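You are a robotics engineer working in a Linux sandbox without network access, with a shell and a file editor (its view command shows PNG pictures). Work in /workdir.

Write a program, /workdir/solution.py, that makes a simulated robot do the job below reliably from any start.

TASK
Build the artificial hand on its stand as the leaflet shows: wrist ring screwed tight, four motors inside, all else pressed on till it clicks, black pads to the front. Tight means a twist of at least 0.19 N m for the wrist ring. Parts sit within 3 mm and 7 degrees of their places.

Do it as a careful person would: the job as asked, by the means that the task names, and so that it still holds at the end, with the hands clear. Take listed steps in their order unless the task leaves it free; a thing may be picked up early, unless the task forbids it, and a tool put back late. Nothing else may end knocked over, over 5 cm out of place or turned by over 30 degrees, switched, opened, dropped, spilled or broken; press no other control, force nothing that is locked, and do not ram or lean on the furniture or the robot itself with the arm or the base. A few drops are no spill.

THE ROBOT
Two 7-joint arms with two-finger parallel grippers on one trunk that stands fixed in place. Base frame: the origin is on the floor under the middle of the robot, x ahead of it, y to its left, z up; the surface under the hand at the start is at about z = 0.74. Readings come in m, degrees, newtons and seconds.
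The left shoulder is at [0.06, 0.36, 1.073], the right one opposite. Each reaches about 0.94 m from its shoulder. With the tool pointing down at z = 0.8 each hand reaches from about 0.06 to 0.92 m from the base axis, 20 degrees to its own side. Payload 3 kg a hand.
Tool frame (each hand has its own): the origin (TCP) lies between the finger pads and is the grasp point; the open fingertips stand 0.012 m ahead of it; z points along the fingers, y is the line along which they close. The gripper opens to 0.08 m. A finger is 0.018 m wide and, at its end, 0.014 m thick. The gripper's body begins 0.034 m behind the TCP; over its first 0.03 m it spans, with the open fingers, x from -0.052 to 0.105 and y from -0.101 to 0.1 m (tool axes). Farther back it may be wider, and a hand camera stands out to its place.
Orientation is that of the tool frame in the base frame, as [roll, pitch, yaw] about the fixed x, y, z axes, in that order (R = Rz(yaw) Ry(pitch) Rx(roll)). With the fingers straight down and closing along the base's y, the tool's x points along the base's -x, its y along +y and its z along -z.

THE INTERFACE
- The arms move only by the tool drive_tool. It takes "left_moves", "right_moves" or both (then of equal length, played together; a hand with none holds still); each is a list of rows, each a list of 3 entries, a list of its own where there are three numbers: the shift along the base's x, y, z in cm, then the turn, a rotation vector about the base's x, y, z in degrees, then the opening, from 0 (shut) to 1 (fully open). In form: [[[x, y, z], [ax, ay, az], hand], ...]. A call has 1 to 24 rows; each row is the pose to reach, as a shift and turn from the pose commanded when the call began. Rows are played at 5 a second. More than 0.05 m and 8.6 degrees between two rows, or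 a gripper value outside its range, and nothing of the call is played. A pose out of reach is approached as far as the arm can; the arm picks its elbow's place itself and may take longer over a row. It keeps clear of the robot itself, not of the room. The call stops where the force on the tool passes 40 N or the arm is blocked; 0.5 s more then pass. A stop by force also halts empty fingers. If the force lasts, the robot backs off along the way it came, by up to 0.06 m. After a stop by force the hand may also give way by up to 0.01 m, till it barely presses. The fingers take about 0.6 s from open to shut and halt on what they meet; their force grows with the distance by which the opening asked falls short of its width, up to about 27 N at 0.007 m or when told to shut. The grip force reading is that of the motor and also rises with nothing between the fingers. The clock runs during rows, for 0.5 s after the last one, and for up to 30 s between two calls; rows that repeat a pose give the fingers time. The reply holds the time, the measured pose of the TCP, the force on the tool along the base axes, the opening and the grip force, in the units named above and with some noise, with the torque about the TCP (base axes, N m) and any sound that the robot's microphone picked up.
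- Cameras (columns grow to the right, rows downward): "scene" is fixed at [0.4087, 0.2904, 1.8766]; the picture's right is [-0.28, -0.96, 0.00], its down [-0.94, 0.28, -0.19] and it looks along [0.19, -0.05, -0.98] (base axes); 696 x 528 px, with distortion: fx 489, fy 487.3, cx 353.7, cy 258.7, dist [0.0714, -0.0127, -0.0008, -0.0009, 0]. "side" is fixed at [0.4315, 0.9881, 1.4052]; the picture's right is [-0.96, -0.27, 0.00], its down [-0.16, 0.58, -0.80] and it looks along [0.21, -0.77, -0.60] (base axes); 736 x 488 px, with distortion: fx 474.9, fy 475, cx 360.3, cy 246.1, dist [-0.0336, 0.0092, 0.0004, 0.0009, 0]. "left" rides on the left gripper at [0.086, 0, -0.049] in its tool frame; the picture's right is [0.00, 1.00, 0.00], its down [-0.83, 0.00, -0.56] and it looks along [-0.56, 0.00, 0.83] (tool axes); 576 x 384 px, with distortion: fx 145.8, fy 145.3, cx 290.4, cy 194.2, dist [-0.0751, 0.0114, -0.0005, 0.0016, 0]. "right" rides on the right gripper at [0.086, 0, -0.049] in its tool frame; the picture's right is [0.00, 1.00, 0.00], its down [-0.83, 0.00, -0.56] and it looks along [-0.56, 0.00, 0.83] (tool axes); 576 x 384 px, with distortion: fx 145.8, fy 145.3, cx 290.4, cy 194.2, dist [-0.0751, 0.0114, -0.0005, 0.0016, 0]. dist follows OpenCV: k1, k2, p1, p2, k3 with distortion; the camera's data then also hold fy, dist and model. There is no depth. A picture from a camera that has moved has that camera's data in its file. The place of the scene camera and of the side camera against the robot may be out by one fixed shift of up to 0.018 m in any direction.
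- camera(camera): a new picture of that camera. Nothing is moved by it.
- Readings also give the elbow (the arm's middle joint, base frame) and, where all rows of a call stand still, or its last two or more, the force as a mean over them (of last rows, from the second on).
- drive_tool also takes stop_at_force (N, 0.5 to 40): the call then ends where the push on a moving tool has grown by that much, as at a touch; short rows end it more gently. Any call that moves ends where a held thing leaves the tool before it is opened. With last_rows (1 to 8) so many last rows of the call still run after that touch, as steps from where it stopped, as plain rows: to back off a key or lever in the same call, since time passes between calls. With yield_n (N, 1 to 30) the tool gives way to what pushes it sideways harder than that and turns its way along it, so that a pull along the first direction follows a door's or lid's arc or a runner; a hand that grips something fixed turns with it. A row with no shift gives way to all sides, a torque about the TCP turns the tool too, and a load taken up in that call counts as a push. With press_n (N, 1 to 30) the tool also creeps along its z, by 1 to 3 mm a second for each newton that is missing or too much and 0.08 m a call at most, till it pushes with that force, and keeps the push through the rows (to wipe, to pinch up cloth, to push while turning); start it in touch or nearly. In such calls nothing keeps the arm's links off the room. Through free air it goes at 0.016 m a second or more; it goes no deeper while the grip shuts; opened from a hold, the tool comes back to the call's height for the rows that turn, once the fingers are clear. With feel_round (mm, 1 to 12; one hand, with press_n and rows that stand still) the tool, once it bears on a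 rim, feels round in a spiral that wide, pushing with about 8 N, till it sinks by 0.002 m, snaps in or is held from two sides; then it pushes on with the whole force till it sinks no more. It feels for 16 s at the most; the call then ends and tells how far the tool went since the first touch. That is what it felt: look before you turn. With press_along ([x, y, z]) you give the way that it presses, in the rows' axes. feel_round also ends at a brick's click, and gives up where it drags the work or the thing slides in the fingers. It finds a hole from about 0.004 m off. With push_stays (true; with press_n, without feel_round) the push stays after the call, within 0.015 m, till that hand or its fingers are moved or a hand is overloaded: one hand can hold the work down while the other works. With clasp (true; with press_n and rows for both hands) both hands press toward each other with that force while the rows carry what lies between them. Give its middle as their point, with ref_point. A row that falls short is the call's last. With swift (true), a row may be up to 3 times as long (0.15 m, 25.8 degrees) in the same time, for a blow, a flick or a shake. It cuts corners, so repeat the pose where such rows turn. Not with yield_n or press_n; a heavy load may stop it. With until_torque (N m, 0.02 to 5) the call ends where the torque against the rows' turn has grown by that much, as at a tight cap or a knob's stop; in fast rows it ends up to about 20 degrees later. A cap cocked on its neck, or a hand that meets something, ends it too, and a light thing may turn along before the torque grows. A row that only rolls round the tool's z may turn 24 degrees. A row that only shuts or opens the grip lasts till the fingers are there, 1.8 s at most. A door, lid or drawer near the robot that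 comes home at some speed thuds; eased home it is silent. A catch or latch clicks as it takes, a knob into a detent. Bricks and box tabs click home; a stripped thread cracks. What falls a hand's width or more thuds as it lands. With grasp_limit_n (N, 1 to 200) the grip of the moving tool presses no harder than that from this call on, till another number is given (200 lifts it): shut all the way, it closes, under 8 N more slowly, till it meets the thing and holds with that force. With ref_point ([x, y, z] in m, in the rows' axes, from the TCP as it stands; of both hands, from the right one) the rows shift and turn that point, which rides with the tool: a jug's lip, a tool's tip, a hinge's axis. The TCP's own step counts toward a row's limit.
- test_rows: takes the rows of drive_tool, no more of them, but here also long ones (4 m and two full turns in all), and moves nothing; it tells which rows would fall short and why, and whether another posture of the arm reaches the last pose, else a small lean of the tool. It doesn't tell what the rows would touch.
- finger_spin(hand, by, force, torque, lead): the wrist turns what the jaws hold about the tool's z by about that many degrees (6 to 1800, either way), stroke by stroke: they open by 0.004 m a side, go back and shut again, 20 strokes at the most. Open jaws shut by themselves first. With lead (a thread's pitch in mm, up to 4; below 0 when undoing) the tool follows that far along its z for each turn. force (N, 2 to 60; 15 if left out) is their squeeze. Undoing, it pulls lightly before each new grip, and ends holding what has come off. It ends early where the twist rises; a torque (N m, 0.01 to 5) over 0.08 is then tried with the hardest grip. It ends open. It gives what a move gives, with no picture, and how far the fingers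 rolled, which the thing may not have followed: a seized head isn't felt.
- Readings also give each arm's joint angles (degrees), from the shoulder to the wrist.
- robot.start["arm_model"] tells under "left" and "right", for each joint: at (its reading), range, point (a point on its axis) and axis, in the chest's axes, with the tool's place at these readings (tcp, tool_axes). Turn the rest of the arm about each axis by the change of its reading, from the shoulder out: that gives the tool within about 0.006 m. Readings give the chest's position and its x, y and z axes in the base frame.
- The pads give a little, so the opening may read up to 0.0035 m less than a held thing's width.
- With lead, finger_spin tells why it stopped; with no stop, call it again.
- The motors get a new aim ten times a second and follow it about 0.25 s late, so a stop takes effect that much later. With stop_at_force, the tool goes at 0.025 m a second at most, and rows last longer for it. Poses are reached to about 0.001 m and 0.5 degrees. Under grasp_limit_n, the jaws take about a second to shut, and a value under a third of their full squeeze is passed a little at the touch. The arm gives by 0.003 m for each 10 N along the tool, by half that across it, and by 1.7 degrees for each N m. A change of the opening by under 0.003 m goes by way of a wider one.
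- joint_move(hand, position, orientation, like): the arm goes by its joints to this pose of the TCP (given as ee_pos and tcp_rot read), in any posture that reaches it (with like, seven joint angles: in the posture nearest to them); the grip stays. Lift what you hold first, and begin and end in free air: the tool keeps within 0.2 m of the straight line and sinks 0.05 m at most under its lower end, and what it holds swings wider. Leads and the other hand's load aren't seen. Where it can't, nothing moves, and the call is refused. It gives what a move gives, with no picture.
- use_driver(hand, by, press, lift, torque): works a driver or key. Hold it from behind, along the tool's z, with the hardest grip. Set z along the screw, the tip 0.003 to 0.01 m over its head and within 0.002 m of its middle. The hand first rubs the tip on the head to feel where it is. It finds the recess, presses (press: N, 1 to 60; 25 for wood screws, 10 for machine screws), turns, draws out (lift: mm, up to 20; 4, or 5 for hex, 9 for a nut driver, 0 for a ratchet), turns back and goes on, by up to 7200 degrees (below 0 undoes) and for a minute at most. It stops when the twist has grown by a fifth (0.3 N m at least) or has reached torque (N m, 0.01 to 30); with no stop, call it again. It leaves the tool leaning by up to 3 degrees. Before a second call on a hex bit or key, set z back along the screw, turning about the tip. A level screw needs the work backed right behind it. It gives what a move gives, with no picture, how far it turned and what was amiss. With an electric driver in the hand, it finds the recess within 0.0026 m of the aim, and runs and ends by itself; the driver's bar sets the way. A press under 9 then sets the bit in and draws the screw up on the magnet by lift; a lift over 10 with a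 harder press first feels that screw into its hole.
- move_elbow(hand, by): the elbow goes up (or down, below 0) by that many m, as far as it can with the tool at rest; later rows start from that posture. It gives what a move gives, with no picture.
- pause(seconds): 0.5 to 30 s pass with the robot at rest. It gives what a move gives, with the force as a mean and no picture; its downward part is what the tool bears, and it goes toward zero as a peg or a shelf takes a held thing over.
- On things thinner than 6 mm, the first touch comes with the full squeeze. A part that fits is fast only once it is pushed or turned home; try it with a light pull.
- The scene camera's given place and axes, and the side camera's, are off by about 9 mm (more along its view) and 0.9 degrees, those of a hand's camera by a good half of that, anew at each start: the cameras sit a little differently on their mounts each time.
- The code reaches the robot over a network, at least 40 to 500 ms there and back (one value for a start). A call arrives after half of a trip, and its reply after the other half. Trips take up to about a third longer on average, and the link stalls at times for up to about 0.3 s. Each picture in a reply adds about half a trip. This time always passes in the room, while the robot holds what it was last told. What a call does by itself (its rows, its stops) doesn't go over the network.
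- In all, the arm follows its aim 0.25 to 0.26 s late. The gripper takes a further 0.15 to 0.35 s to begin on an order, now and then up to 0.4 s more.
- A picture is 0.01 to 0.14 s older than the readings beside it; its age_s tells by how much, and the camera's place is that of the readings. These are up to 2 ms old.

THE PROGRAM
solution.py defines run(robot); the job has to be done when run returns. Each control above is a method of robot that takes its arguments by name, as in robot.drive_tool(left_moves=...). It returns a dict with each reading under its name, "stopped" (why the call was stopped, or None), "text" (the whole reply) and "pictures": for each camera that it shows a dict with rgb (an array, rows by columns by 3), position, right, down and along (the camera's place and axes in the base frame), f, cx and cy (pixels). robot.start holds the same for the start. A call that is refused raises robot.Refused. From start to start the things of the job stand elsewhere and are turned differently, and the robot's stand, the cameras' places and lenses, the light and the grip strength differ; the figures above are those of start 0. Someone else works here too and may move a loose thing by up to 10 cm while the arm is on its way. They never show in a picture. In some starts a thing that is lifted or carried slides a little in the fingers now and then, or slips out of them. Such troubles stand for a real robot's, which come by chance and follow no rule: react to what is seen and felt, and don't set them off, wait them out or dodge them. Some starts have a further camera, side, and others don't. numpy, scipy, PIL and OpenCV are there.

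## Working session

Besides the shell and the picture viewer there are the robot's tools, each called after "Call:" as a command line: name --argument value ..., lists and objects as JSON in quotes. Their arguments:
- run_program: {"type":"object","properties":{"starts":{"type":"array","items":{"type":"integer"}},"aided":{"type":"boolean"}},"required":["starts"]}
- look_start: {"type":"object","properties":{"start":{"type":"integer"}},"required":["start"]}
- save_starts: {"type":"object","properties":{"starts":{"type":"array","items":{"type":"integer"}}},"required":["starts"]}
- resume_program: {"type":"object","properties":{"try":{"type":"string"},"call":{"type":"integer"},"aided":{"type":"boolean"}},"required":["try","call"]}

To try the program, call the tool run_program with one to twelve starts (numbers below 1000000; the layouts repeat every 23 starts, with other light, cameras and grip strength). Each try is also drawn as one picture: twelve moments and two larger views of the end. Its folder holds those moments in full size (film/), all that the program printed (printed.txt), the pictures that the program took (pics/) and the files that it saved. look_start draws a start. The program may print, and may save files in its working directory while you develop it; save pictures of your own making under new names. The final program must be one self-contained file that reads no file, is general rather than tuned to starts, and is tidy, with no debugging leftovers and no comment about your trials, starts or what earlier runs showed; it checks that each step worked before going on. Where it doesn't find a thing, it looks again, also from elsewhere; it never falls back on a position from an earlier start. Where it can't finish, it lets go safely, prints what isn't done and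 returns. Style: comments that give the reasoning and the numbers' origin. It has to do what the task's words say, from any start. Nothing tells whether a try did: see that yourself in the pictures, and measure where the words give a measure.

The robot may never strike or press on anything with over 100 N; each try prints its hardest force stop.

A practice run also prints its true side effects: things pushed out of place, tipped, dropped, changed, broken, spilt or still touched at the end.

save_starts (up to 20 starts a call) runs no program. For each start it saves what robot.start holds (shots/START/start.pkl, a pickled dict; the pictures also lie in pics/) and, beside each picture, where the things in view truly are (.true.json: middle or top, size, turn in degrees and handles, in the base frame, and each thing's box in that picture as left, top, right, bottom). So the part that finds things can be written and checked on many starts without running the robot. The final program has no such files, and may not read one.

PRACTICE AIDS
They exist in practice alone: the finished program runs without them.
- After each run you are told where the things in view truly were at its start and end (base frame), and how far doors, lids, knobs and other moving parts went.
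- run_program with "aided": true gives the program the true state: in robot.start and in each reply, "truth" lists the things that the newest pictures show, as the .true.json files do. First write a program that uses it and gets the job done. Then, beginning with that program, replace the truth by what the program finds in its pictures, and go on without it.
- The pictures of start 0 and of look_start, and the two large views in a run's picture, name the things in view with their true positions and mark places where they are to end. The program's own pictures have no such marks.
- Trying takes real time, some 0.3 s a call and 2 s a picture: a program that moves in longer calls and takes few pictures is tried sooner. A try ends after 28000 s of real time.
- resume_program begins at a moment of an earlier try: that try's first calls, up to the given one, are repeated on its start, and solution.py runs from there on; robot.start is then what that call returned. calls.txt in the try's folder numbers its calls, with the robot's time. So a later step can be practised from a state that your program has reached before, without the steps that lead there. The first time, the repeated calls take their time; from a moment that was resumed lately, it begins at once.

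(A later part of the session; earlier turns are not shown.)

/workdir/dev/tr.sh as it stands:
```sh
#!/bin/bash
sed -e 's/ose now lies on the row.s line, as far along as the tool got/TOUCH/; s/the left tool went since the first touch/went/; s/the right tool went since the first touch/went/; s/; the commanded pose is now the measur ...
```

View /workdir/v/a.png

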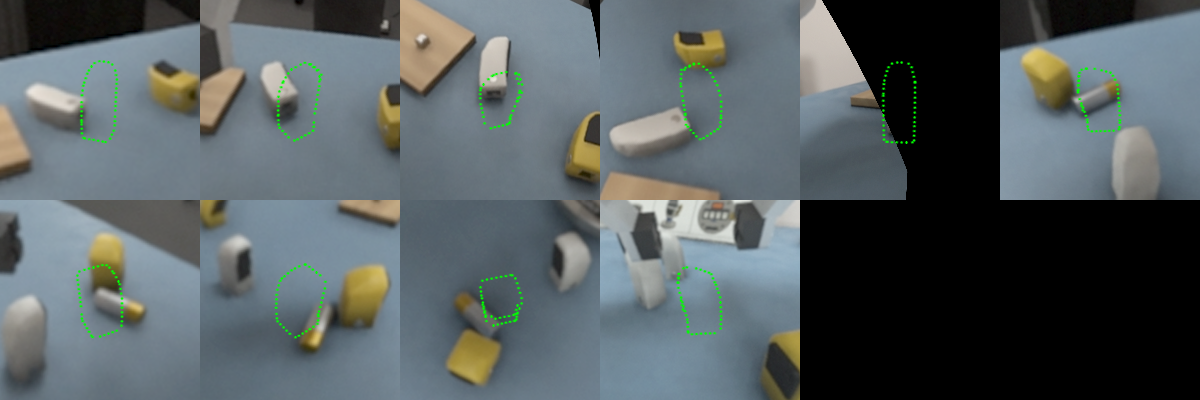

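```bash
cd /workdir/dev; for t in 030_start5{2,4,7,8} 030_start6{0,1} 031_start{62,65,66,67,68,72} 032_start{25,42,43,44,45,47} 033_start{48,49,50}; do ./tr.sh $t | awk -v t=$t '/MOVE|STAGE/{k=$5" "$6} /feel_round/{print t,k,$0}' | cut -c1-210; done
```

```text
030_start52 motor [0.81  135 358.2 {'press_n': 5, 'feel_round': 4} pos [809.4 78.1 888.5] F [-0.9, 0.1, 0.4] [0.88, -0.05, 1.84] w 10.8 d from two sides [('went', [0.0001, -0.0006, -0.021])]
030_start52 motor [0.806  150 384.8 {'press_n': 5, 'feel_round': 4} pos [810.2 100.5 887.2] F [0.2, 0.0, 0.1] [0.02, -0.29, 3.02] w 10.9 d from two sides [('went', [0.001, 0.0, 0.0])]
030_start52 motor [0.808  165 413.0 {'press_n': 5, 'feel_round': 4} pos [810.2 117.6 886.8] F [-0.3, 0.7, -0.1] [-0.11, 0.21, 3.2] w 10.4 d from two sides [('went', [-0.0007, -0.0033, -0.022])]
030_start52 motor [0.804  180 442.5 {'press_n': 5, 'feel_round': 4} pos [810.8 140.7 887.9] F [-0.2, 1.6, 0.3] [-0.66, -0.15, 3.35] w 10.8 d from two sides [('went', [0.0012, -0.0012, 0.0])]
030_start52 knuckle bar  196 471.6 {'press_n': 5, 'feel_round': 4} pos [811.2 112.3 891. ] F [-1.9, -0.1, 1.9] [0.46, -0.18, 3.16] w 32.1 d from two sides snap [('went', [0.0032, 0.0008, -0.0118])]
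030_start52 battery [0.67  227 527.0 {'press_n': 5, 'feel_round': 4} pos [838.9 109.9 880.1] F [0.3, -0.4, 1.2] [-0.44, 0.36, 2.17] w 32.1 d from two sides [('went', [0.0002, 0.001, -0.0171])]
030_start52 thumb tip  257 576.2 {'press_n': 5, 'feel_round': 4} pos [804. 36.8 891.8] F [-3.0, -0.7, 0.1] [0.59, 0.41, 2.38] w 23.1 d from two sides snap [('went', [0.0005, 0.0007, -0.0091])]
030_start52 finger link  273 607.5 {'press_n': 5, 'feel_round': 4} pos [808.9 78.6 921.4] F [0.2, -0.5, -0.1] [0.67, 0.4, 2.64] w 17.4 d from two sides snap [('went', [0.0007, 0.0008, -0.0088])]
030_start52 finger link  288 632.7 {'press_n': 5, 'feel_round': 4} pos [809.2 106.6 931.8] F [0.0, 0.7, 0.4] [0.23, 1.09, 2.4] w 19.0 d from two sides snap [('went', [0.0001, 0.0009, -0.0089])]
030_start52 finger link  305 663.3 {'press_n': 5, 'feel_round': 4} pos [809. 127.7 936.5] F [1.3, 0.0, 1.3] [-0.75, 1.37, 2.96] w 18.7 d from two sides snap [('went', [-0.0007, 0.001, -0.009])]
030_start52 finger link  339 736.9 {'press_n': 5, 'feel_round': 4} pos [809. 140. 922.2] F [-0.5, -0.1, -0.5] [0.86, 0.42, 3.87] w 19.2 d from two sides [('went', [0.0001, -0.0005, -0.0001])]
030_start52 fingertip [0.71  383 816.5 {'press_n': 5, 'feel_round': 4} pos [807.5 99.3 960.4] F [-0.6, 1.3, 0.8] [0.14, 1.12, 2.25] w 18.4 d from two sides snap [('went', [0.0003, 0.0005, -0.0086])]
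030_start52 fingertip [0.69  414 872.3 {'press_n': 5, 'feel_round': 4} pos [807.1 120.3 962.8] F [-0.2, 0.6, 0.6] [0.55, -0.76, 1.99] w 18.8 d from two sides snap [('went', [0.0004, -0.0004, -0.0007])]
030_start52 fingertip [0.69  442 930.8 {'press_n': 5, 'feel_round': 4} pos [807.7 140.1 959.8] F [2.2, 2.7, 2.1] [-0.34, -0.17, 4.12] w 18.7 pop [('went', [0.0004, -0.0008, -0.0001])]
030_start52 fingertip [0.69  448 954.6 {'press_n': 5, 'feel_round': 4} pos [805.5 141. 959.4] F [-0.2, 0.2, 5.6] [0.19, 0.2, 4.26] w 18.8 [('went', [-0.0022, -0.0001, -0.0007])]
030_start54 motor [0.717  113 359.6 {'press_n': 5, 'feel_round': 4} pos [760. 128. 885.] F [-3.1, 4.3, 7.9] [0.45, 0.26, 3.91] w 10.7 [('went', [0.0004, -0.0011, -0.0003])]
030_start54 motor [0.715  128 392.5 {'press_n': 5, 'feel_round': 4} pos [760.8 148.3 885.1] F [-0.4, -0.1, 2.0] [-0.56, -2.03, 3.06] w 10.8 d from two sides [('went', [0.0002, -0.0012, -0.0002])]
030_start54 motor [0.719  143 422.7 {'press_n': 5, 'feel_round': 4} pos [760.7 170.4 883.9] F [-1.7, -0.6, 0.9] [-0.15, -0.31, 3.04] w 11.0 d from two sides [('went', [0.0007, -0.0004, 0.0])]
030_start54 motor [0.721  158 452.2 {'press_n': 5, 'feel_round': 4} pos [760. 190.9 883.8] F [0.5, -1.0, 0.1] [-0.26, 0.07, 2.47] w 11.1 d from two sides [('went', [-0.001, -0.0013, -0.0219])]
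030_start54 battery [0.79  201 533.3 {'press_n': 5, 'feel_round': 4} pos [790.6 160.2 879.1] F [1.0, 0.1, 0.3] [2.02, 0.35, 1.93] w 31.9 d from two sides snap [('went', [0.0007, 0.0004, -0.0008])]
030_start54 thumb tip  228 582.0 {'press_n': 5, 'feel_round': 4} pos [755.6 91.1 882.3] F [-1.1, 1.5, 1.4] [0.57, 1.31, 2.55] w 22.3 d from two sides snap [('went', [-0.0001, 0.0011, -0.009])]
030_start54 finger link  272 663.5 {'press_n': 5, 'feel_round': 4} pos [759. 174.9 933.7] F [-0.1, -0.6, 0.1] [-1.23, -0.65, 1.79] w 19.0 d from two sides snap [('went', [-0.0003, -0.0003, -0.0008])]
030_start54 finger link  287 691.1 {'press_n': 5, 'feel_round': 4} pos [758.9 191.3 918.6] F [0.5, 0.5, 0.4] [-0.95, -0.38, 2.06] w 19.0 d from two sides snap [('went', [-0.0003, -0.0002, -0.0007])]
030_start54 fingertip [0.54  301 715.7 {'press_n': 5, 'feel_round': 4} pos [759.9 128.2 962.6] F [-1.2, -0.3, 0.8] [-0.92, -0.28, 2.03] w 17.2 d from two sides snap [('went', [-0.0004, -0.0003, -0.0008])]
030_start54 fingertip [  333 786.9 {'press_n': 5, 'feel_round': 4} pos [757.1 148.6 965.7] F [-0.4, 0.1, -0.6] [-1.04, 0.32, 1.86] w 18.5 d from two sides snap [('went', [-0.0002, 0.0003, -0.0008])]
030_start54 fingertip [0.67  392 906.7 {'press_n': 5, 'feel_round': 4} pos [756.9 191.2 957.1] F [-0.2, 1.1, 0.5] [0.02, 1.58, 2.54] w 18.5 d from two sides snap [('went', [0.0001, 0.0, -0.0008])]
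030_start57 palm [0.855  100 295.5 {'press_n': 5, 'feel_round': 4} pos [768.2 160.2 843. ] F [0.7, -2.4, -0.9] [0.23, -2.56, 0.41] w 54.2 d from two sides snap [('went', [0.0004, -0.0003, -0.0011])]
030_start57 motor [0.683  114 320.3 {'press_n': 5, 'feel_round': 4} pos [760.4 128.9 884.5] F [-0.3, 0.4, 1.3] [-0.4, -0.6, 1.97] w 11.2 d from two sides [('went', [0.0, -0.0005, -0.0212])]
030_start57 battery [0.612  185 431.8 {'press_n': 5, 'feel_round': 4} pos [789.6 160. 879.7] F [-1.3, 0.4, 0.9] [-0.2, 0.09, 1.12] w 32.2 d from two sides snap [('went', [-0.0001, -0.0002, -0.0007])]
030_start57 thumb link  200 457.0 {'press_n': 5, 'feel_round': 4} pos [756.1 92.2 869.1] F [0.3, -0.4, 0.9] [-0.87, -0.5, 2.44] w 22.1 d from two sides snap [('went', [-0.0007, -0.0005, -0.0087])]
030_start57 thumb tip  214 479.9 {'press_n': 5, 'feel_round': 4} pos [754.5 89. 889.6] F [-0.4, -0.1, 0.6] [0.13, -2.53, 1.96] w 23.3 d from two sides snap [('went', [0.0001, -0.0004, -0.0008])]
030_start57 finger link  228 499.9 {'press_n': 5, 'feel_round': 4} pos [759.8 128.4 922.5] F [-1.1, 0.6, 1.0] [-3.66, 0.34, 2.68] w 17.9 d from two sides snap [('went', [-0.0006, 0.0003, -0.001])]
030_start57 finger link  242 521.8 {'press_n': 5, 'feel_round': 4} pos [759.1 149.1 924.9] F [-0.8, -0.5, 1.0] [-0.05, -2.73, 2.25] w 19.6 d from two sides snap [('went', [0.0, -0.0004, -0.001])]
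030_start57 finger link  256 542.4 {'press_n': 5, 'feel_round': 4} pos [758.9 171.5 922.2] F [0.5, 1.7, 0.3] [0.11, 1.02, 2.16] w 19.5 d from two sides snap [('went', [-0.0005, 0.0005, -0.0087])]
030_start57 finger link  270 564.5 {'press_n': 5, 'feel_round': 4} pos [759.2 192.6 918.6] F [0.1, -1.1, 0.2] [-0.95, -0.6, 1.62] w 19.6 d from two sides snap [('went', [-0.0003, -0.0003, -0.0008])]
030_start57 fingertip [  297 607.1 {'press_n': 5, 'feel_round': 4} pos [757.2 150.7 963.1] F [0.4, 1.8, 0.4] [0.49, 1.35, 2.56] w 18.8 d from two sides snap [('went', [-0.0001, 0.001, -0.0087])]
030_start58 motor [0.791  114 309.7 {'press_n': 5, 'feel_round': 4} pos [762.9 128.2 907.2] F [0.3, 0.0, 0.4] [-0.8, -1.01, 3.87] w 10.5 d from two sides snap [('went', [0.0029, 0.0026, -0.0113])]
030_start58 motor [0.791  120 322.2 {'press_n': 5, 'feel_round': 4} pos [760.3 129. 885. ] F [-1.9, 0.1, 2.1] [-0.24, -0.12, 3.12] w 10.5 d from two sides [('went', [0.0007, -0.0004, -0.0001])]
030_start58 motor [0.793  149 372.5 {'press_n': 5, 'feel_round': 4} pos [760.4 170.3 885.2] F [-1.7, -0.4, 0.1] [-0.04, 0.54, 2.89] w 10.7 d from two sides [('went', [0.0007, 0.0, 0.0001])]
030_start58 motor [0.868  164 399.5 {'press_n': 5, 'feel_round': 4} pos [759.3 191.6 887.3] F [-0.1, 0.6, 0.4] [0.02, 0.31, 3.1] w 11.0 d from two sides [('went', [-0.0004, -0.0022, -0.022])]
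030_start58 battery [  194 454.2 {'press_n': 5, 'feel_round': 4} pos [789.1 160. 880.1] F [-1.0, -0.6, 0.0] [-0.08, -0.04, 1.01] w 32.0 d from two sides snap [('went', [-0.0001, -0.0001, -0.0007])]
030_start58 thumb link  211 483.4 {'press_n': 5, 'feel_round': 4} pos [756.2 89.6 866.9] F [0.4, -0.5, -0.3] [-1.49, -0.72, 2.43] w 21.8 d from two sides snap [('went', [-0.0004, 0.0, -0.0007])]
030_start58 finger link  256 556.3 {'press_n': 5, 'feel_round': 4} pos [759. 149.5 926.4] F [-0.1, 0.9, 1.6] [0.04, 1.1, 1.84] w 19.4 d from two sides snap [('went', [0.0001, 0.0004, -0.0008])]
030_start58 finger link  284 599.5 {'press_n': 5, 'feel_round': 4} pos [759.3 192.7 916.7] F [-0.1, -0.2, 0.9] [-1.26, 0.13, 2.35] w 19.4 d from two sides snap [('went', [-0.0009, 0.0002, -0.0088])]
030_start58 fingertip [0.668  327 669.8 {'press_n': 5, 'feel_round': 4} pos [755.7 172.7 968.6] F [1.4, -0.7, 0.5] [-0.7, -0.26, 1.84] w 18.4 d from two sides snap [('went', [-0.001, 0.0002, -0.0009])]
030_start60 palm [0.841  87 277.4 {'press_n': 5, 'feel_round': 4} pos [768.1 110.5 843.6] F [0.5, -1.1, -0.7] [1.12, -1.97, 0.45] w 54.4 d from two sides snap [('went', [0.0004, -0.0004, -0.001])]
030_start60 motor [0.835  115 326.0 {'press_n': 5, 'feel_round': 4} pos [759.9 100.4 887.6] F [0.1, 0.3, -0.2] [-1.23, -0.31, 1.9] w 10.9 d from two sides [('went', [-0.0007, 0.0, -0.021])]
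030_start60 motor [0.856  130 365.6 {'press_n': 5, 'feel_round': 4} pos [760.1 119.2 885.8] F [0.0, -0.6, 0.1] [0.39, 0.01, 4.19] w 11.0 d from two sides [('went', [0.0008, -0.0024, -0.0232])]
030_start60 motor [0.876  145 390.5 {'press_n': 5, 'feel_round': 4} pos [759.1 144.5 886. ] F [1.3, 1.0, -0.5] [-0.26, -0.92, 2.08] w 11.2 d from two sides [('went', [0.0, -0.0004, -0.0204])]
030_start60 battery [  190 473.2 {'press_n': 5, 'feel_round': 4} pos [788.1 110. 881.6] F [-0.5, -1.2, -0.5] [-1.11, -0.34, 1.42] w 32.3 d from two sides snap [('went', [-0.0011, -0.0002, -0.0182])]
030_start60 thumb link  205 499.6 {'press_n': 5, 'feel_round': 4} pos [756.3 40.6 868.4] F [0.2, 1.0, 1.0] [0.42, -0.09, 2.3] w 21.8 d from two sides snap [('went', [0.0001, -0.0005, -0.009])]
030_start60 thumb tip  221 530.8 {'press_n': 5, 'feel_round': 4} pos [755. 38.7 887.5] F [-0.8, -0.7, 0.4] [-0.66, -2.22, 3.39] w 23.2 d from two sides snap [('went', [-0.001, -0.0014, -0.0091])]
030_start60 finger link  236 556.8 {'press_n': 5, 'feel_round': 4} pos [761.4 78.5 923.3] F [-0.7, 0.8, 0.7] [-0.81, 0.56, 1.95] w 18.0 d from two sides snap [('went', [-0.0003, 0.0001, -0.0008])]
030_start60 finger link  251 582.5 {'press_n': 5, 'feel_round': 4} pos [759.2 101.2 925.3] F [-0.1, 0.8, -0.2] [-0.25, 1.66, 2.54] w 19.3 d from two sides snap [('went', [0.0005, 0.001, -0.0089])]
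030_start60 finger link  265 607.4 {'press_n': 5, 'feel_round': 4} pos [759.1 118.4 923.1] F [0.7, -0.7, 1.3] [0.3, -0.47, 3.72] w 19.2 d from two sides snap [('went', [0.0015, -0.0018, -0.0098])]
030_start60 finger link  293 654.0 {'press_n': 5, 'feel_round': 4} pos [759. 139.9 918.6] F [0.4, -1.1, 1.0] [-0.99, -1.35, 2.47] w 19.5 d from two sides snap [('went', [0.0001, -0.0012, -0.0087])]
030_start60 fingertip [  321 700.5 {'press_n': 5, 'feel_round': 4} pos [758.2 102.6 979. ] F [0.2, 0.3, 1.0] [0.41, -0.09, 3.64] w 17.7 d from two sides [('went', [0.0027, 0.0009, -0.0095])]
030_start60 fingertip [  330 717.5 {'press_n': 5, 'feel_round': 4} pos [757.9 102. 978.9] F [-0.3, 0.5, 0.7] [0.24, 0.31, 3.91] w 17.7 d from two sides [('went', [0.0017, -0.0002, -0.0095])]
030_start60 fingertip [  369 788.8 {'press_n': 5, 'feel_round': 4} pos [757.7 121.8 959.6] F [-0.6, -0.2, 0.9] [-0.95, -1.26, 2.44] w 19.1 d from two sides snap [('went', [-0.0004, -0.0007, -0.0087])]
030_start60 fingertip [0.63  417 873.7 {'press_n': 5, 'feel_round': 4} pos [757.1 144.7 957.8] F [-0.5, 0.2, -0.4] [-1.45, -0.69, 2.9] w 18.6 d from two sides snap [('went', [-0.0012, -0.0008, -0.0088])]
030_start61 motor [0.759  143 434.3 {'press_n': 5, 'feel_round': 4} pos [760.1 79. 886.2] F [-1.8, -1.0, 0.6] [-0.09, 0.25, 2.92] w 11.2 d from two sides [('went', [0.0009, -0.0004, 0.0])]
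030_start61 motor [0.759  172 487.9 {'press_n': 5, 'feel_round': 4} pos [760.2 120.5 885.7] F [-0.1, -0.4, -0.1] [-0.24, -0.16, 1.57] w 10.8 d from two sides [('went', [-0.0004, 0.0001, -0.021])]
030_start61 battery [  215 569.6 {'press_n': 5, 'feel_round': 4} pos [788. 110. 869.5] F [0.4, 0.3, 0.7] [-1.75, -0.1, 2.03] w 32.9 d from two sides snap [('went', [-0.0011, 0.0, -0.0184])]
030_start61 thumb link  232 609.9 {'press_n': 5, 'feel_round': 4} pos [756. 38.2 867.8] F [-0.2, 0.9, -0.5] [0.3, 0.34, 3.2] w 22.1 d from two sides snap [('went', [0.0003, -0.0015, -0.0097])]
030_start61 finger link  286 707.9 {'press_n': 5, 'feel_round': 4} pos [759.2 120.7 922.5] F [0.4, -0.9, 1.0] [1.69, -1.08, 3.36] w 19.5 d from two sides snap [('went', [0.0011, -0.0013, -0.009])]
030_start61 fingertip [  342 812.6 {'press_n': 5, 'feel_round': 4} pos [756.2 123.1 966.7] F [0.4, 1.3, 0.6] [0.65, 0.95, 2.21] w 18.9 d from two sides snap [('went', [0.0004, 0.0007, -0.0087])]
031_start62 motor [0.736  187 469.1 {'press_n': 5, 'feel_round': 4} pos [759.6 149.5 884.6] F [-0.2, -1.0, 0.7] [-0.07, 0.08, 2.65] w 11.2 d from two sides [('went', [-0.0001, -0.0016, -0.0218])]
031_start62 motor [0.754  216 525.1 {'press_n': 5, 'feel_round': 4} pos [759.4 192.8 884.7] F [0.1, -1.2, 1.0] [0.08, -0.7, 3.48] w 11.1 d from two sides [('went', [0.0004, -0.0002, -0.0001])]
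031_start62 thumb link  260 597.3 {'press_n': 5, 'feel_round': 4} pos [756.7 93.2 857.9] F [0.0, 1.4, 1.3] [-0.76, 0.11, 2.04] w 22.4 d from two sides snap [('went', [0.0002, -0.0002, -0.0008])]
031_start62 thumb tip  275 624.7 {'press_n': 5, 'feel_round': 4} pos [754.6 90.6 889.9] F [-3.5, -2.7, 1.2] [0.57, 0.24, 2.83] w 23.0 d from two sides snap [('went', [0.0009, 0.0014, -0.0099])]
031_start62 finger link  306 679.6 {'press_n': 5, 'feel_round': 4} pos [759.1 148.8 926.5] F [-0.4, -0.7, 0.6] [-0.1, -1.56, 1.76] w 19.4 d from two sides snap [('went', [-0.0003, -0.0003, -0.0009])]
031_start62 finger link  352 752.4 {'press_n': 5, 'feel_round': 4} pos [759.1 192.9 917. ] F [-1.1, -1.0, -0.6] [-1.69, 0.22, 2.75] w 19.4 d from two sides snap [('went', [-0.0005, 0.0005, -0.0088])]
031_start62 fingertip [0.65  382 801.3 {'press_n': 5, 'feel_round': 4} pos [757.3 150.4 964. ] F [-1.3, 0.3, 0.1] [1.3, -2.07, 2.07] w 18.9 d from two sides snap [('went', [0.0005, -0.0004, -0.0008])]
031_start62 fingertip [  398 827.4 {'press_n': 5, 'feel_round': 4} pos [755.7 175.7 970.1] F [-0.5, 0.3, 0.2] [0.23, 0.65, 2.46] w 18.9 d from two sides snap [('went', [0.0002, 0.0005, -0.0089])]
031_start65 palm [0.535  120 347.2 {'press_n': 5, 'feel_round': 4} pos [768.3 160.1 839.4] F [-1.7, -0.6, -0.3] [0.39, -1.11, 1.0] w 54.1 d from two sides snap [('went', [0.0003, -0.0004, -0.001])]
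031_start65 motor [0.761  135 375.1 {'press_n': 5, 'feel_round': 4} pos [760.7 128.2 885.8] F [-1.6, -0.7, 1.1] [-0.35, 0.47, 2.94] w 10.8 d from two sides [('went', [0.0006, 0.0001, -0.0001])]
031_start65 motor [0.759  150 403.6 {'press_n': 5, 'feel_round': 4} pos [760.8 149.5 883.8] F [-0.3, 0.4, 1.3] [1.48, -0.16, 3.43] w 10.8 d from two sides [('went', [0.0013, -0.0006, 0.0])]
< truncated lines 78-152 >
...from two sides [('went', [0.0011, -0.0005, 0.0])]
032_start43 motor [0.795  181 475.5 {'press_n': 5, 'feel_round': 4} pos [760.5 150.4 889.2] F [-0.1, 0.4, 0.9] [-0.96, -0.7, 3.44] w 10.8 d from two sides [('went', [0.0003, -0.0003, -0.0212])]
032_start43 motor [0.782  196 503.4 {'press_n': 5, 'feel_round': 4} pos [760.7 169.8 884.6] F [0.3, -0.4, -0.1] [-0.46, -0.88, 2.24] w 11.2 d from two sides [('went', [0.0001, -0.0004, -0.0212])]
032_start43 motor [0.801  211 533.6 {'press_n': 5, 'feel_round': 4} pos [760.7 192. 886.7] F [-1.1, 0.8, 1.5] [-0.51, 0.12, 3.04] w 10.8 d from two sides [('went', [0.0004, 0.0001, 0.0])]
032_start43 thumb tip  278 663.7 {'press_n': 5, 'feel_round': 4} pos [755.6 88.8 884.2] F [-0.6, -0.2, 0.8] [0.4, -0.23, 2.54] w 22.8 d from two sides snap [('went', [0.0009, -0.0002, -0.0094])]
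032_start43 finger link  309 720.7 {'press_n': 5, 'feel_round': 4} pos [759.2 154.9 936.5] F [0.3, 0.1, -0.6] [0.1, -0.3, 3.27] w 19.1 d from two sides snap [('went', [0.0003, 0.002, -0.0098])]
032_start43 fingertip [0.65  355 799.4 {'press_n': 5, 'feel_round': 4} pos [759.7 128.6 966.4] F [0.4, -1.1, 0.2] [2.0, -1.15, 1.97] w 16.9 d from two sides snap [('went', [0.0004, -0.0003, -0.0008])]
032_start43 fingertip [  371 826.7 {'press_n': 5, 'feel_round': 4} pos [757.4 150.3 962.8] F [1.9, -1.0, 0.4] [0.27, -0.84, 2.18] w 18.9 d from two sides snap [('went', [-0.0001, -0.0001, -0.0008])]
032_start43 fingertip [0.63  422 929.7 {'press_n': 5, 'feel_round': 4} pos [757.4 191.3 955.9] F [0.3, -1.0, 2.3] [-0.18, -0.23, 1.71] w 18.6 d from two sides snap [('went', [-0.0004, -0.0003, -0.0008])]
032_start44 palm [0.551  88 272.9 {'press_n': 5, 'feel_round': 4} pos [768.7 161.3 842.5] F [-0.4, 0.1, 1.6] [-1.67, 0.78, 2.08] w 53.9 d from two sides [('went', [-0.0007, 0.0009, -0.0155])]
032_start44 motor [0.798  104 301.9 {'press_n': 5, 'feel_round': 4} pos [761.1 128. 886.5] F [-0.5, 0.7, 1.7] [0.48, -0.61, 2.97] w 11.2 d from two sides [('went', [0.0012, -0.0002, 0.0])]
032_start44 motor [0.786  119 331.3 {'press_n': 5, 'feel_round': 4} pos [760.1 147. 885.3] F [1.0, 0.7, 0.8] [0.0, 0.24, 3.26] w 10.7 d from two sides [('went', [-0.0007, -0.0028, -0.0214])]
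032_start44 motor [0.774  134 353.6 {'press_n': 5, 'feel_round': 4} pos [760.2 169.6 884.7] F [0.1, -0.4, 0.6] [-0.62, -0.1, 1.88] w 10.9 d from two sides [('went', [-0.001, 0.0004, -0.0212])]
032_start44 motor [0.774  149 385.0 {'press_n': 5, 'feel_round': 4} pos [760.4 189.3 883.6] F [0.4, 0.6, 1.2] [-0.34, 0.13, 3.79] w 11.0 d from two sides [('went', [0.0011, -0.0047, -0.0213])]
032_start44 battery [  180 431.1 {'press_n': 5, 'feel_round': 4} pos [789.2 159.8 877.3] F [-0.7, 0.7, 1.1] [-0.26, 0.65, 1.0] w 32.2 d from two sides snap [('went', [0.0, 0.0001, -0.0008])]
032_start44 thumb link  214 482.2 {'press_n': 5, 'feel_round': 4} pos [755.9 91.1 867. ] F [0.6, 0.2, 0.6] [-1.08, 0.27, 1.93] w 21.6 d from two sides snap [('went', [-0.0004, 0.0003, -0.0008])]
032_start44 thumb tip  245 544.7 {'press_n': 5, 'feel_round': 4} pos [754.7 89.6 886. ] F [-2.0, 0.5, 1.0] [-0.63, 0.62, 2.89] w 22.9 d from two sides snap [('went', [-0.0004, 0.0018, -0.0098])]
032_start44 finger link  260 572.1 {'press_n': 5, 'feel_round': 4} pos [759.6 128.7 924.9] F [-0.3, 0.7, 0.1] [1.88, 0.22, 2.89] w 17.5 d from two sides snap [('went', [0.0011, 0.0002, -0.0089])]
032_start44 finger link  307 643.8 {'press_n': 5, 'feel_round': 4} pos [758.9 191. 919.4] F [-0.7, 0.3, 0.1] [-0.71, 0.83, 2.33] w 19.2 d from two sides snap [('went', [-0.0007, 0.0007, -0.0087])]
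032_start44 fingertip [  323 673.4 {'press_n': 5, 'feel_round': 4} pos [757.6 130.5 960.9] F [-0.5, 1.0, 0.4] [0.15, 0.43, 2.48] w 19.1 d from two sides snap [('went', [0.0004, 0.0018, -0.0097])]
032_start44 fingertip [0.73  356 732.9 {'press_n': 5, 'feel_round': 4} pos [757.4 148.3 962.4] F [0.6, -1.0, 1.3] [-0.06, -1.06, 2.36] w 18.4 d from two sides snap [('went', [0.0, -0.0005, -0.0007])]
032_start44 fingertip [0.65  419 837.5 {'press_n': 5, 'feel_round': 4} pos [757.5 191. 955.4] F [0.0, -0.5, 0.3] [-1.09, -1.01, 2.39] w 18.7 d from two sides snap [('went', [-0.001, -0.0005, -0.0088])]
032_start45 thumb tip  234 551.1 {'press_n': 5, 'feel_round': 4} pos [755.8 88. 884.3] F [-1.9, -0.3, 1.2] [0.13, -2.41, 1.74] w 23.1 d from two sides snap [('went', [0.0, -0.0005, -0.0008])]
032_start45 finger link  279 622.9 {'press_n': 5, 'feel_round': 4} pos [759.2 170.2 923.3] F [1.2, 0.7, 1.1] [0.74, 2.17, 2.08] w 19.4 d from two sides snap [('went', [0.0002, 0.0003, -0.0009])]
032_start47 motor [0.83  153 449.2 {'press_n': 5, 'feel_round': 4} pos [759.8 78.1 884.4] F [-0.3, -0.1, 0.6] [-0.2, 0.44, 2.39] w 10.7 d from two sides [('went', [-0.0016, -0.0001, -0.0219])]
032_start47 motor [0.835  182 504.9 {'press_n': 5, 'feel_round': 4} pos [759.8 120.3 887.6] F [-0.6, 0.9, 0.5] [-0.36, 0.13, 2.39] w 10.5 d from two sides [('went', [0.0, -0.0013, -0.0219])]
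032_start47 motor [0.874  197 538.2 {'press_n': 5, 'feel_round': 4} pos [758.8 145.2 887.2] F [-0.5, -0.1, 1.4] [-0.28, 0.05, 3.13] w 10.7 d from two sides [('went', [-0.0015, -0.0031, -0.0221])]
032_start47 battery [0.69  227 594.6 {'press_n': 5, 'feel_round': 4} pos [789.6 110.3 881.2] F [-0.2, 0.3, 0.2] [-0.81, -0.15, 1.35] w 31.8 d from two sides snap [('went', [-0.0005, -0.0004, -0.0179])]
032_start47 thumb tip  258 654.7 {'press_n': 5, 'feel_round': 4} pos [755.6 39.9 883.9] F [-0.3, 1.2, 0.3] [0.93, -0.02, 2.33] w 22.9 d from two sides snap [('went', [0.0004, -0.0005, -0.0088])]
032_start47 finger link  273 681.1 {'press_n': 5, 'feel_round': 4} pos [759.7 78.4 925.3] F [0.2, -0.3, 1.2] [0.86, -0.56, 1.66] w 17.3 d from two sides snap [('went', [0.0002, -0.0004, -0.0008])]
032_start47 finger link  289 710.1 {'press_n': 5, 'feel_round': 4} pos [759.1 98.9 925.1] F [1.1, -0.1, 1.0] [2.88, -0.83, 2.04] w 19.2 d from two sides snap [('went', [0.0003, -0.0003, -0.0008])]
032_start47 finger link  307 745.1 {'press_n': 5, 'feel_round': 4} pos [759. 118.6 923.6] F [-0.4, 0.3, 1.4] [0.06, -0.16, 1.62] w 19.1 d from two sides snap [('went', [0.0002, -0.0002, -0.0008])]
032_start47 finger link  339 811.4 {'press_n': 5, 'feel_round': 4} pos [759. 142.9 919.9] F [0.0, -0.7, 0.3] [-0.58, -1.17, 3.24] w 19.4 d from two sides snap [('went', [-0.0006, -0.0011, -0.009])]
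032_start47 fingertip [  355 843.3 {'press_n': 5, 'feel_round': 4} pos [760.4 78.7 965.7] F [0.1, -0.8, 0.0] [0.21, -0.46, 3.35] w 16.7 d from two sides snap [('went', [-0.0014, -0.0016, -0.0097])]
032_start47 fingertip [0.644  372 882.0 {'press_n': 5, 'feel_round': 4} pos [757.4 100.7 963.9] F [-0.1, -0.4, 1.3] [-0.15, -0.81, 3.14] w 18.8 d from two sides snap [('went', [0.0004, -0.0013, -0.0098])]
032_start47 fingertip [  389 917.7 {'press_n': 5, 'feel_round': 4} pos [757.1 119.3 961.8] F [0.8, 0.0, -0.1] [-0.69, -1.84, 2.52] w 18.6 d from two sides snap [('went', [-0.0004, -0.0012, -0.009])]
032_start47 fingertip [0.63  421 981.5 {'press_n': 5, 'feel_round': 4} pos [757.3 140.9 955.9] F [-0.6, -1.0, 1.2] [1.1, -2.42, 2.61] w 19.1 d from two sides snap [('went', [0.0004, -0.0007, -0.0007])]
033_start49 palm [0.57  218 546.0 {'press_n': 5, 'feel_round': 4} pos [768. 159.9 840. ] F [0.8, 0.7, 0.3] [2.59, -0.32, 0.58] w 53.8 d from two sides snap [('went', [0.0003, -0.0001, -0.001])]
033_start49 motor [0.765  278 683.8 {'press_n': 5, 'feel_round': 4} pos [760.6 128.7 918. ] F [-0.7, 0.4, 4.8] [0.24, -0.1, 4.68] w 10.8 [('went', [-0.0002, 0.0005, -0.0023])]
033_start49 motor [0.765  284 706.9 {'press_n': 5, 'feel_round': 4} pos [756.3 126.3 917.4] F [-0.5, -1.3, 6.2] [0.18, -0.7, 4.84] w 10.8 [('went', [-0.0034, -0.0014, -0.0002])]
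033_start49 motor [0.67  304 752.7 {'press_n': 5, 'feel_round': 4} pos [755.6 127.4 905.9] F [0.5, -1.3, 1.3] [0.4, -1.44, 4.51] w 11.4 d from two sides [('went', [-0.0039, -0.0012, -0.0122])]
033_start49 motor [0.67  310 770.5 {'press_n': 5, 'feel_round': 4} pos [760.6 111.9 883.5] F [-1.1, -0.6, -0.2] [-0.07, -1.34, 3.86] w 11.4 d from two sides [('went', [-0.0004, -0.0154, -0.0221])]
033_start49 motor [0.766  333 812.6 {'press_n': 5, 'feel_round': 4} pos [764.2 129.8 907.3] F [0.0, -0.5, 1.5] [0.57, -1.03, 4.05] w 11.0 d from two sides [('went', [0.0028, 0.0013, -0.0117])]
033_start49 motor [0.766  339 836.0 {'press_n': 5, 'feel_round': 4} pos [756.3 125.9 905.1] F [2.0, -2.3, 4.8] [-0.54, 0.0, 4.83] w 11.2 [('went', [-0.0036, -0.0025, -0.0021])]
033_start49 motor [0.57  359 882.5 {'press_n': 5, 'feel_round': 4} pos [760.6 129.5 885.2] F [-4.3, -0.4, 6.2] [0.07, -0.37, 4.02] w 10.9 [('went', [0.0006, 0.0, -0.001])]
033_start49 motor [0.57  567 1361.1 {'press_n': 5, 'feel_round': 4} pos [765.1 153. 911.9] F [0.8, -0.3, 0.4] [1.87, 1.3, 4.51] w 10.5 d from two sides [('went', [0.0031, 0.0012, -0.0053])]
033_start49 motor [0.57  573 1379.2 {'press_n': 5, 'feel_round': 4} pos [763. 149.4 896.6] F [1.6, 0.8, 1.1] [-0.1, 0.3, 3.92] w 11.3 d from two sides [('went', [0.0034, -0.0011, -0.0098])]
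033_start49 motor [0.752  728 1709.7 {'press_n': 5, 'feel_round': 4} pos [756.4 152.4 917.3] F [-0.9, 0.4, 5.4] [-0.1, 0.84, 4.75] w 11.0 [('went', [-0.003, 0.0021, -0.0024])]
033_start49 motor [0.752  734 1724.4 {'press_n': 5, 'feel_round': 4} pos [760.9 154.2 898.4] F [-0.1, -0.5, 0.7] [0.1, 0.5, 4.38] w 11.0 d from two sides [('went', [0.0001, 0.0033, -0.0074])]
033_start49 motor [0.755  756 1772.3 {'press_n': 5, 'feel_round': 4} pos [761.4 153.9 892.9] F [0.3, -0.3, 1.1] [-0.32, 0.29, 4.3] w 11.2 d from two sides [('went', [0.0008, 0.0029, -0.0166])]
033_start49 motor [0.755  762 1788.8 {'press_n': 5, 'feel_round': 4} pos [761.4 154.2 893.3] F [0.1, -0.1, 0.1] [-0.07, 0.49, 4.05] w 11.2 d from two sides [('went', [0.0008, 0.0038, -0.0132])]
033_start49 motor [0.75  782 1830.8 {'press_n': 5, 'feel_round': 4} pos [758.3 156.8 897.9] F [-0.3, -0.3, 0.2] [-0.59, 0.45, 4.36] w 10.7 d from two sides [('went', [-0.0011, 0.0049, -0.012])]
033_start49 motor [0.75  788 1854.6 {'press_n': 5, 'feel_round': 4} pos [755.5 151. 909.6] F [1.9, -0.9, 4.7] [-1.1, 0.23, 4.77] w 10.9 [('went', [-0.0052, -0.001, -0.0002])]
033_start49 motor [0.747  811 1892.5 {'press_n': 5, 'feel_round': 4} pos [758.2 155. 889.6] F [1.2, -1.2, 0.1] [-0.67, -0.94, 2.87] w 10.4 d from two sides [('went', [-0.0014, 0.0, -0.0004])]
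033_start49 motor [0.692  918 2091.6 {'press_n': 5, 'feel_round': 4} pos [759.5 191.1 884.8] F [1.9, -0.2, 0.3] [-0.65, -0.14, 3.17] w 11.1 d from two sides [('went', [-0.001, -0.0004, -0.0001])]
033_start49 battery [0.627 1014 2291.1 {'press_n': 5, 'feel_round': 4} pos [789.2 159.8 879.2] F [-1.4, 0.5, 0.1] [-3.18, 0.51, 1.88] w 32.3 d from two sides snap [('went', [-0.0005, 0.0004, -0.0011])]
033_start49 thumb tip 1136 2548.9 {'press_n': 5, 'feel_round': 4} pos [754.8 88.2 884.1] F [-3.7, 0.1, 1.7] [-0.13, -1.91, 1.81] w 23.0 d from two sides snap [('went', [0.0, -0.0004, -0.0008])]
033_start49 finger link 1151 2573.3 {'press_n': 5, 'feel_round': 4} pos [760.2 128.5 925.4] F [-0.9, -0.8, 1.5] [-0.34, -2.14, 1.98] w 17.5 d from two sides snap [('went', [-0.0001, -0.0004, -0.001])]
033_start49 finger link 1167 2598.6 {'press_n': 5, 'feel_round': 4} pos [759. 150.1 923.2] F [0.3, 0.3, 0.2] [-0.82, 0.76, 1.89] w 19.7 d from two sides snap [('went', [-0.0002, 0.0003, -0.0008])]
033_start49 fingertip [0.65 1429 3073.1 {'press_n': 5, 'feel_round': 4} pos [757. 191.6 957.4] F [-0.4, -0.6, 0.5] [-0.83, -0.27, 2.41] w 18.6 d from two sides snap [('went', [-0.0005, -0.0002, -0.0087])]
033_start50 motor [0.757  214 549.7 {'press_n': 5, 'feel_round': 4} pos [760.1 77.8 884.7] F [0.5, 0.5, 0.2] [0.27, 0.17, 3.28] w 10.9 d from two sides [('went', [0.0002, -0.0026, -0.0224])]
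033_start50 motor [0.765  258 643.4 {'press_n': 5, 'feel_round': 4} pos [759.9 102.2 909.9] F [-0.5, 0.4, 1.1] [-1.11, 1.53, 3.26] w 11.1 d from two sides [('went', [-0.0007, 0.0019, -0.006])]
033_start50 motor [0.765  264 659.4 {'press_n': 5, 'feel_round': 4} pos [763.2 98.1 899. ] F [1.3, 1.1, 0.3] [-0.04, 0.13, 4.35] w 11.5 d from two sides [('went', [0.0037, -0.002, -0.0077])]
033_start50 motor [0.762  285 694.1 {'press_n': 5, 'feel_round': 4} pos [757.7 104.1 907.6] F [0.6, 0.6, 1.0] [-0.67, 1.17, 4.02] w 11.3 d from two sides [('went', [-0.0032, 0.0031, -0.0115])]
033_start50 motor [0.762  291 716.9 {'press_n': 5, 'feel_round': 4} pos [762.9 103.8 904.2] F [1.1, -0.2, 4.0] [-0.78, -0.34, 4.68] w 11.4 [('went', [0.003, 0.0035, -0.0026])]
033_start50 motor [0.57  312 747.9 {'press_n': 5, 'feel_round': 4} pos [760.9 101.1 909.8] F [-0.3, 0.6, 0.0] [-0.24, 0.86, 2.62] w 11.3 d from two sides [('went', [-0.0007, -0.0008, -0.0108])]
033_start50 motor [0.57  318 770.7 {'press_n': 5, 'feel_round': 4} pos [761.5 103.1 905.4] F [-3.7, -0.9, 6.0] [-0.46, -0.39, 4.73] w 11.2 [('went', [0.0009, 0.0022, -0.0038])]
033_start50 motor [0.569  516 1221.5 {'press_n': 5, 'feel_round': 4} pos [761.3 96.4 904.4] F [0.7, 3.3, 1.9] [-0.43, -0.1, 4.65] w 11.1 [('went', [0.0012, -0.0061, -0.0049])]
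033_start50 motor [0.569  522 1244.7 {'press_n': 5, 'feel_round': 4} pos [761.5 98.4 902.8] F [-1.1, 1.9, 5.8] [0.26, -0.21, 4.81] w 11.2 [('went', [0.0019, -0.0033, -0.0033])]
033_start50 motor [0.569  548 1304.3 {'press_n': 5, 'feel_round': 4} pos [759. 92. 904.1] F [1.7, -2.0, 5.3] [-0.46, -0.62, 4.64] w 10.8 [('went', [-0.0016, -0.0044, -0.0059])]
033_start50 motor [0.571  637 1514.4 {'press_n': 5, 'feel_round': 4} pos [757.2 104.1 907.4] F [3.0, 0.1, 6.4] [0.64, 0.02, 4.71] w 11.0 [('went', [-0.0017, -0.0018, -0.0028])]
033_start50 motor [0.83  659 1558.7 {'press_n': 5, 'feel_round': 4} pos [758.4 105.4 909.4] F [3.2, -2.0, 5.9] [0.17, -0.2, 4.77] w 11.1 [('went', [-0.0035, 0.0003, -0.0028])]
033_start50 motor [0.826  684 1598.0 {'press_n': 5, 'feel_round': 4} pos [761.8 104. 908.5] F [-0.9, 0.5, 0.3] [-0.25, 0.44, 2.93] w 10.8 d from two sides [('went', [-0.0009, -0.0018, -0.0139])]
033_start50 motor [0.826  690 1621.8 {'press_n': 5, 'feel_round': 4} pos [764.4 107.3 904.3] F [-6.1, 0.7, 5.2] [-0.7, -0.85, 4.75] w 10.9 [('went', [0.0023, 0.0015, -0.0046])]
033_start50 motor [0.57  711 1670.2 {'press_n': 5, 'feel_round': 4} pos [761.9 95.5 903.2] F [1.1, -0.4, 4.3] [0.24, 0.23, 4.49] w 11.2 [('went', [0.0017, -0.0032, -0.0037])]
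033_start50 motor [0.57  717 1683.9 {'press_n': 5, 'feel_round': 4} pos [762.9 103.1 904.1] F [-1.2, 0.6, 2.0] [0.03, -0.88, 4.78] w 11.3 d from two sides [('went', [0.003, 0.0039, -0.0001])]
033_start50 motor [0.57  737 1725.9 {'press_n': 5, 'feel_round': 4} pos [758. 100. 904.4] F [-0.4, -3.0, 4.2] [0.22, 0.02, 4.78] w 11.2 [('went', [-0.0021, 0.0002, -0.0026])]
033_start50 motor [0.57  743 1750.0 {'press_n': 5, 'feel_round': 4} pos [759.8 98.9 883.8] F [0.6, -0.4, 1.2] [0.07, 0.19, 4.21] w 11.3 d from two sides thud, thud, thud [('went', [-0.0004, -0.002, -0.0208])]
033_start50 motor [0.591  864 2034.3 {'press_n': 5, 'feel_round': 4} pos [759.1 120.9 884.7] F [0.1, -0.2, 0.2] [-0.81, -0.17, 3.17] w 10.8 d from two sides [('went', [-0.0013, -0.001, -0.0002])]
```

```bash
cd /workdir/dev; ./tr.sh 032_start25 | awk '/MOVE . motor/{p=1} /MOVE . knuck/{p=0} p' | head -75
```

```text
 90 284.9 MOVE l motor [0.713 0.642 0.757] z0 pick -24/0 o12 put -60/0 o12 tcp[-0. -0. 36.] w12 c2.6 -> [0.76 0.129 0.849]
 93 291.9 confirm moved [0.7 0.6 0. 0. 0. 0.8] E [ 0.3 -0.3 0. ] yaw -89.3 tilt 0.0/0
 95 294.9 {'sf': 4} pos [713.4 641.2 775.6] F [0.6, 0.3, 0.7] w 23.8 
 98 297.4 held moved [ 0.1 0. -0. -0. 0. -0. ] E [0. 0.4 0.3] yaw -134.1 tilt 0.2/1 | plan E [0. 0.4 0.3] yaw -134.1 tilt 0.2/1
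 98 297.4 picked w 11.0
 100 302.6 held moved [ 0. 0. 0. -0. 0. 0.] E [-0.4 -1. -0.4] yaw -134.6 tilt 0.1/1 | plan E [-0.4 -1. -0.4] yaw -134.6 tilt 0.1/1
 101 304.2 {'sf': 3} pos [761.6 128. 910.3] F [1.2, 0.8, -0.6] w 11.0 
 102 305.5 {'sf': 3} pos [761.4 127.9 905.8] F [-1.1, -0.9, -1.5] w 11.0 TOUCH 
 102 305.5 touch - home [ 1. -0.6 21.2] home [760.4 128.5 884.6]
 103 313.6 {'press_n': 5, 'feel_round': 4} pos [760.1 127.2 885. ] F [1.0, 0.5, 0.7] [-0.82, -0.01, 3.23] w 11.0 d from two sides [('went', [-0.0011, -0.0007, 0.0])]
 104 315.1 {'press_n': 4} pos [760.3 127.3 885. ] F [-1.2, 1.9, 4.1] [-0.52, 1.21, 3.53] w 11.0 
 106 318.0 let go E [0.2 0.6 0. ] yaw -134.7 tilt 0.0/0
 106 318.0 MOVE l motor [0.736 0.407 0.759] z0 pick -37/0 o12 put -75/0 o12 tcp[-0. -0. 36.] w12 c2.6 -> [0.76 0.15 0.849]
 108 322.3 confirm moved [-0.1 1. 0. -0. 0. 0.9] E [0.5 0.3 0.1] yaw -32.1 tilt 0.0/0
 110 325.5 {'sf': 4} pos [736.9 406.4 779.2] F [1.0, 0.1, 0.4] w 23.9 
 113 328.0 held moved [-0. 0. 0.1 -0. 0. 0. ] E [-0.1 0.3 0. ] yaw -31.9 tilt 0.5/1 | plan E [-0.2 0.3 -0.1] yaw -31.9 tilt 0.4/1
 113 328.0 picked w 11.0
 115 332.1 held moved [ 0.1 0. 0.1 -0. -0. -0. ] E [0.5 0.1 0.3] yaw -32.4 tilt 0.3/2 | plan E [0.5 0.1 0.2] yaw -32.4 tilt 0.3/2
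 116 333.9 {'sf': 3} pos [760.1 148.6 910.6] F [-0.4, -0.1, 1.1] w 11.0 
 117 335.1 {'sf': 3} pos [760.4 148.9 907.3] F [0.5, 1.0, 1.0] w 11.0 TOUCH 
 117 335.1 touch - home [ 0.2 -0.6 21.4] home [760.2 149.5 885.9]
 118 340.9 {'press_n': 5, 'feel_round': 4} pos [759.5 149.4 886.2] F [0.9, -0.6, 0.2] [-0.28, 0.57, 2.3] w 11.0 d from two sides [('went', [-0.0009, 0.0, 0.0])]
 119 342.4 {'press_n': 4} pos [759.6 149.4 886.1] F [-1.2, -0.3, 3.5] [-0.53, 0.47, 3.14] w 11.0 
 121 344.9 let go E [0.1 0.6 0. ] yaw -31.7 tilt 0.0/0
 121 344.9 MOVE l motor [0.739 0.452 0.759] z0 pick -43/0 o12 put -75/0 o12 tcp[-0. -0. 36.] w12 c2.6 -> [0.76 0.171 0.849]
 123 349.1 confirm moved [-0.4 1.2 0. -0. 0. -0.1] E [ 0.9 -0.1 -0.2] yaw -38.7 tilt 0.0/0
 125 352.0 {'sf': 4} pos [739.8 451.2 776.9] F [0.0, -0.1, 0.0] w 23.8 
 128 354.4 held moved [ 0.1 0. -0.1 -0. 0. 0. ] E [ 0.6 -0.5 -0.1] yaw -38.6 tilt 0.1/1 | plan E [ 0.7 -0.5 0. ] yaw -38.6 tilt 0.1/1
 128 354.4 picked w 11.2
 130 358.5 held moved [ 0. 0. 0. -0. 0. 0.] E [-0.3 -0.7 -0.5] yaw -38.8 tilt 0.1/1 | plan E [-0.3 -0.7 -0.5] yaw -38.8 tilt 0.1/1
 131 360.1 {'sf': 3} pos [760.9 169.8 910. ] F [-0.4, 1.0, -0.4] w 11.2 
 132 362.2 {'sf': 3} pos [759.5 169.8 890. ] F [0.9, -0.2, 0.4] w 11.2 TOUCH 
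 132 362.2 touch - home [-0.7 -0.5 5.8] home [760.2 170.3 884.2]
 133 367.4 {'press_n': 5, 'feel_round': 4} pos [760.6 169.4 884.3] F [-1.1, 1.0, 0.7] [0.33, 0.0, 4.04] w 11.1 d from two sides [('went', [0.0011, -0.0005, 0.0002])]
 134 368.8 {'press_n': 4} pos [760.5 169.3 884.2] F [-1.7, 0.2, 3.4] [-1.74, 0.76, 3.27] w 11.1 
 136 371.4 let go E [-0. 0.6 0. ] yaw -38.7 tilt 0.0/0
 136 371.4 MOVE l motor [0.733 0.36 0.759] z0 pick -51/0 o12 put -75/0 o12 tcp[-0. -0. 36.] w12 c2.6 -> [0.76 0.192 0.849]
 138 374.7 confirm moved [ 1.5 -0.4 0. -0. -0. -0.5] E [ 1.3 -0.6 -0.4] yaw 72.1 tilt 0.0/0
 140 377.6 {'sf': 4} pos [734.8 358.8 777.3] F [-0.7, -0.8, 0.7] w 24.0 
 143 380.1 held moved [ 0. -0. -0.3 0. 0. -0. ] E [ 1.3 -1. -0.5] yaw -47.7 tilt 0.3/1 | plan E [ 1.3 -1. -0.3] yaw -47.7 tilt 0.3/1
 143 380.1 picked w 10.7
 145 383.7 held moved [ 0.1 0. 0. -0. -0. 0. ] E [ 0.1 -1.2 -1.1] yaw -47.9 tilt 0.2/1 | plan E [ 0.2 -1.2 -1.1] yaw -47.9 tilt 0.2/1
 146 385.2 {'sf': 3} pos [759.9 191.3 910.8] F [-0.7, 0.3, 0.3] w 10.7 
 147 386.5 {'sf': 3} pos [759.8 191.3 906.9] F [0.6, -0.1, 0.7] w 10.7 TOUCH 
 147 386.5 touch - home [-0.4 0.4 21.9] home [760.2 190.9 885. ]
 148 392.9 {'press_n': 5, 'feel_round': 4} pos [759.9 193.3 897.9] F [-0.6, -0.9, 1.1] [0.01, -0.92, 4.01] w 10.8 d from two sides [('went', [0.0, 0.0019, -0.0086])]
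 151 396.3 held moved [-0. 0. 0.1 -0. -0. 0. ] E [-0.7 0.3 -0.4] yaw -50.8 tilt 0.1/9 | plan E [-0.7 0.3 -0.5] yaw -50.8 tilt 0.1/9
 152 397.8 {'sf': 3} pos [759.7 190.6 910.6] F [-0.3, 0.5, -0.1] w 10.8 
 153 399.1 {'sf': 3} pos [760.3 191.1 905.9] F [0.2, 0.6, 0.3] w 10.8 TOUCH 
 153 399.1 touch - home [ 0.1 0.2 21. ] home [760.2 190.9 884.9]
 154 404.7 {'press_n': 5, 'feel_round': 4} pos [759.7 193.4 897.9] F [0.0, -0.5, 0.7] [-1.2, -0.13, 3.82] w 11.1 d from two sides [('went', [-0.0006, 0.0022, -0.0079])]
 155 406.0 !! press_on the motor did not go home
 157 410.1 held moved [-0. 0. 0. -0. 0. 0.] E [ 0.3 0.3 -0.5] yaw -51.0 tilt 0.1/9 | plan E [ 0.2 0.3 -0.5] yaw -51.0 tilt 0.1/9
 159 413.4 {'sf': 2} pos [829.4 309.4 775.7] F [0.2, 0.2, 0.5] w 11.0 TOUCH 
 162 416.8 let go E [-1. 2. 0.] yaw -52.0 tilt 0.0/0
 162 416.8 MOVE l motor [0.83 0.31 0.757] z0 pick -45/0 o12 put -105/0 o12 tcp[-0. -0. 36.] w12 c2.7 -> [0.76 0.192 0.849]
 164 418.8 confirm moved [0.7 2.3 0. 0. 0. 1.4] E [ 0.2 -0.2 0. ] yaw -50.6 tilt 0.0/0
 166 421.8 {'sf': 4} pos [830.9 306.5 775.3] F [0.6, 0.8, -0.1] w 24.0 
 169 424.3 held moved [ 0.1 0. -0. -0. 0. 0. ] E [-0.5 0.2 -0.6] yaw -51.7 tilt 0.1/0 | plan E [-0.5 0.3 -0.6] yaw -51.7 tilt 0.1/0
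 169 424.3 picked w 11.2
 171 428.5 held moved [-0. -0. -0. 0. -0. 0.] E [0.5 0.4 0. ] yaw -51.6 tilt 0.1/0 | plan E [0.4 0.4 0.1] yaw -51.6 tilt 0.1/0
 172 430.2 {'sf': 3} pos [759.8 191.9 909.9] F [-0.4, -0.1, -0.1] w 11.2 
 173 431.7 {'sf': 3} pos [760.2 190.8 902.5] F [0.6, 0.4, -0.5] w 11.2 TOUCH 
 173 431.7 touch - home [ 0.4 -0.1 18.1] home [759.8 190.9 884.4]
 174 440.7 {'press_n': 5, 'feel_round': 4} pos [760. 190.9 884.8] F [-1.0, 0.3, 1.6] [-0.74, -0.95, 3.28] w 11.2 d from two sides [('went', [0.0, -0.0005, 0.0])]
 175 442.2 {'press_n': 4} pos [760. 190.9 884.7] F [-2.2, 0.6, 3.4] [-2.15, -0.01, 3.05] w 11.2 
 177 445.1 let go E [-0.1 -0.4 0. ] yaw -51.7 tilt 0.0/0
```

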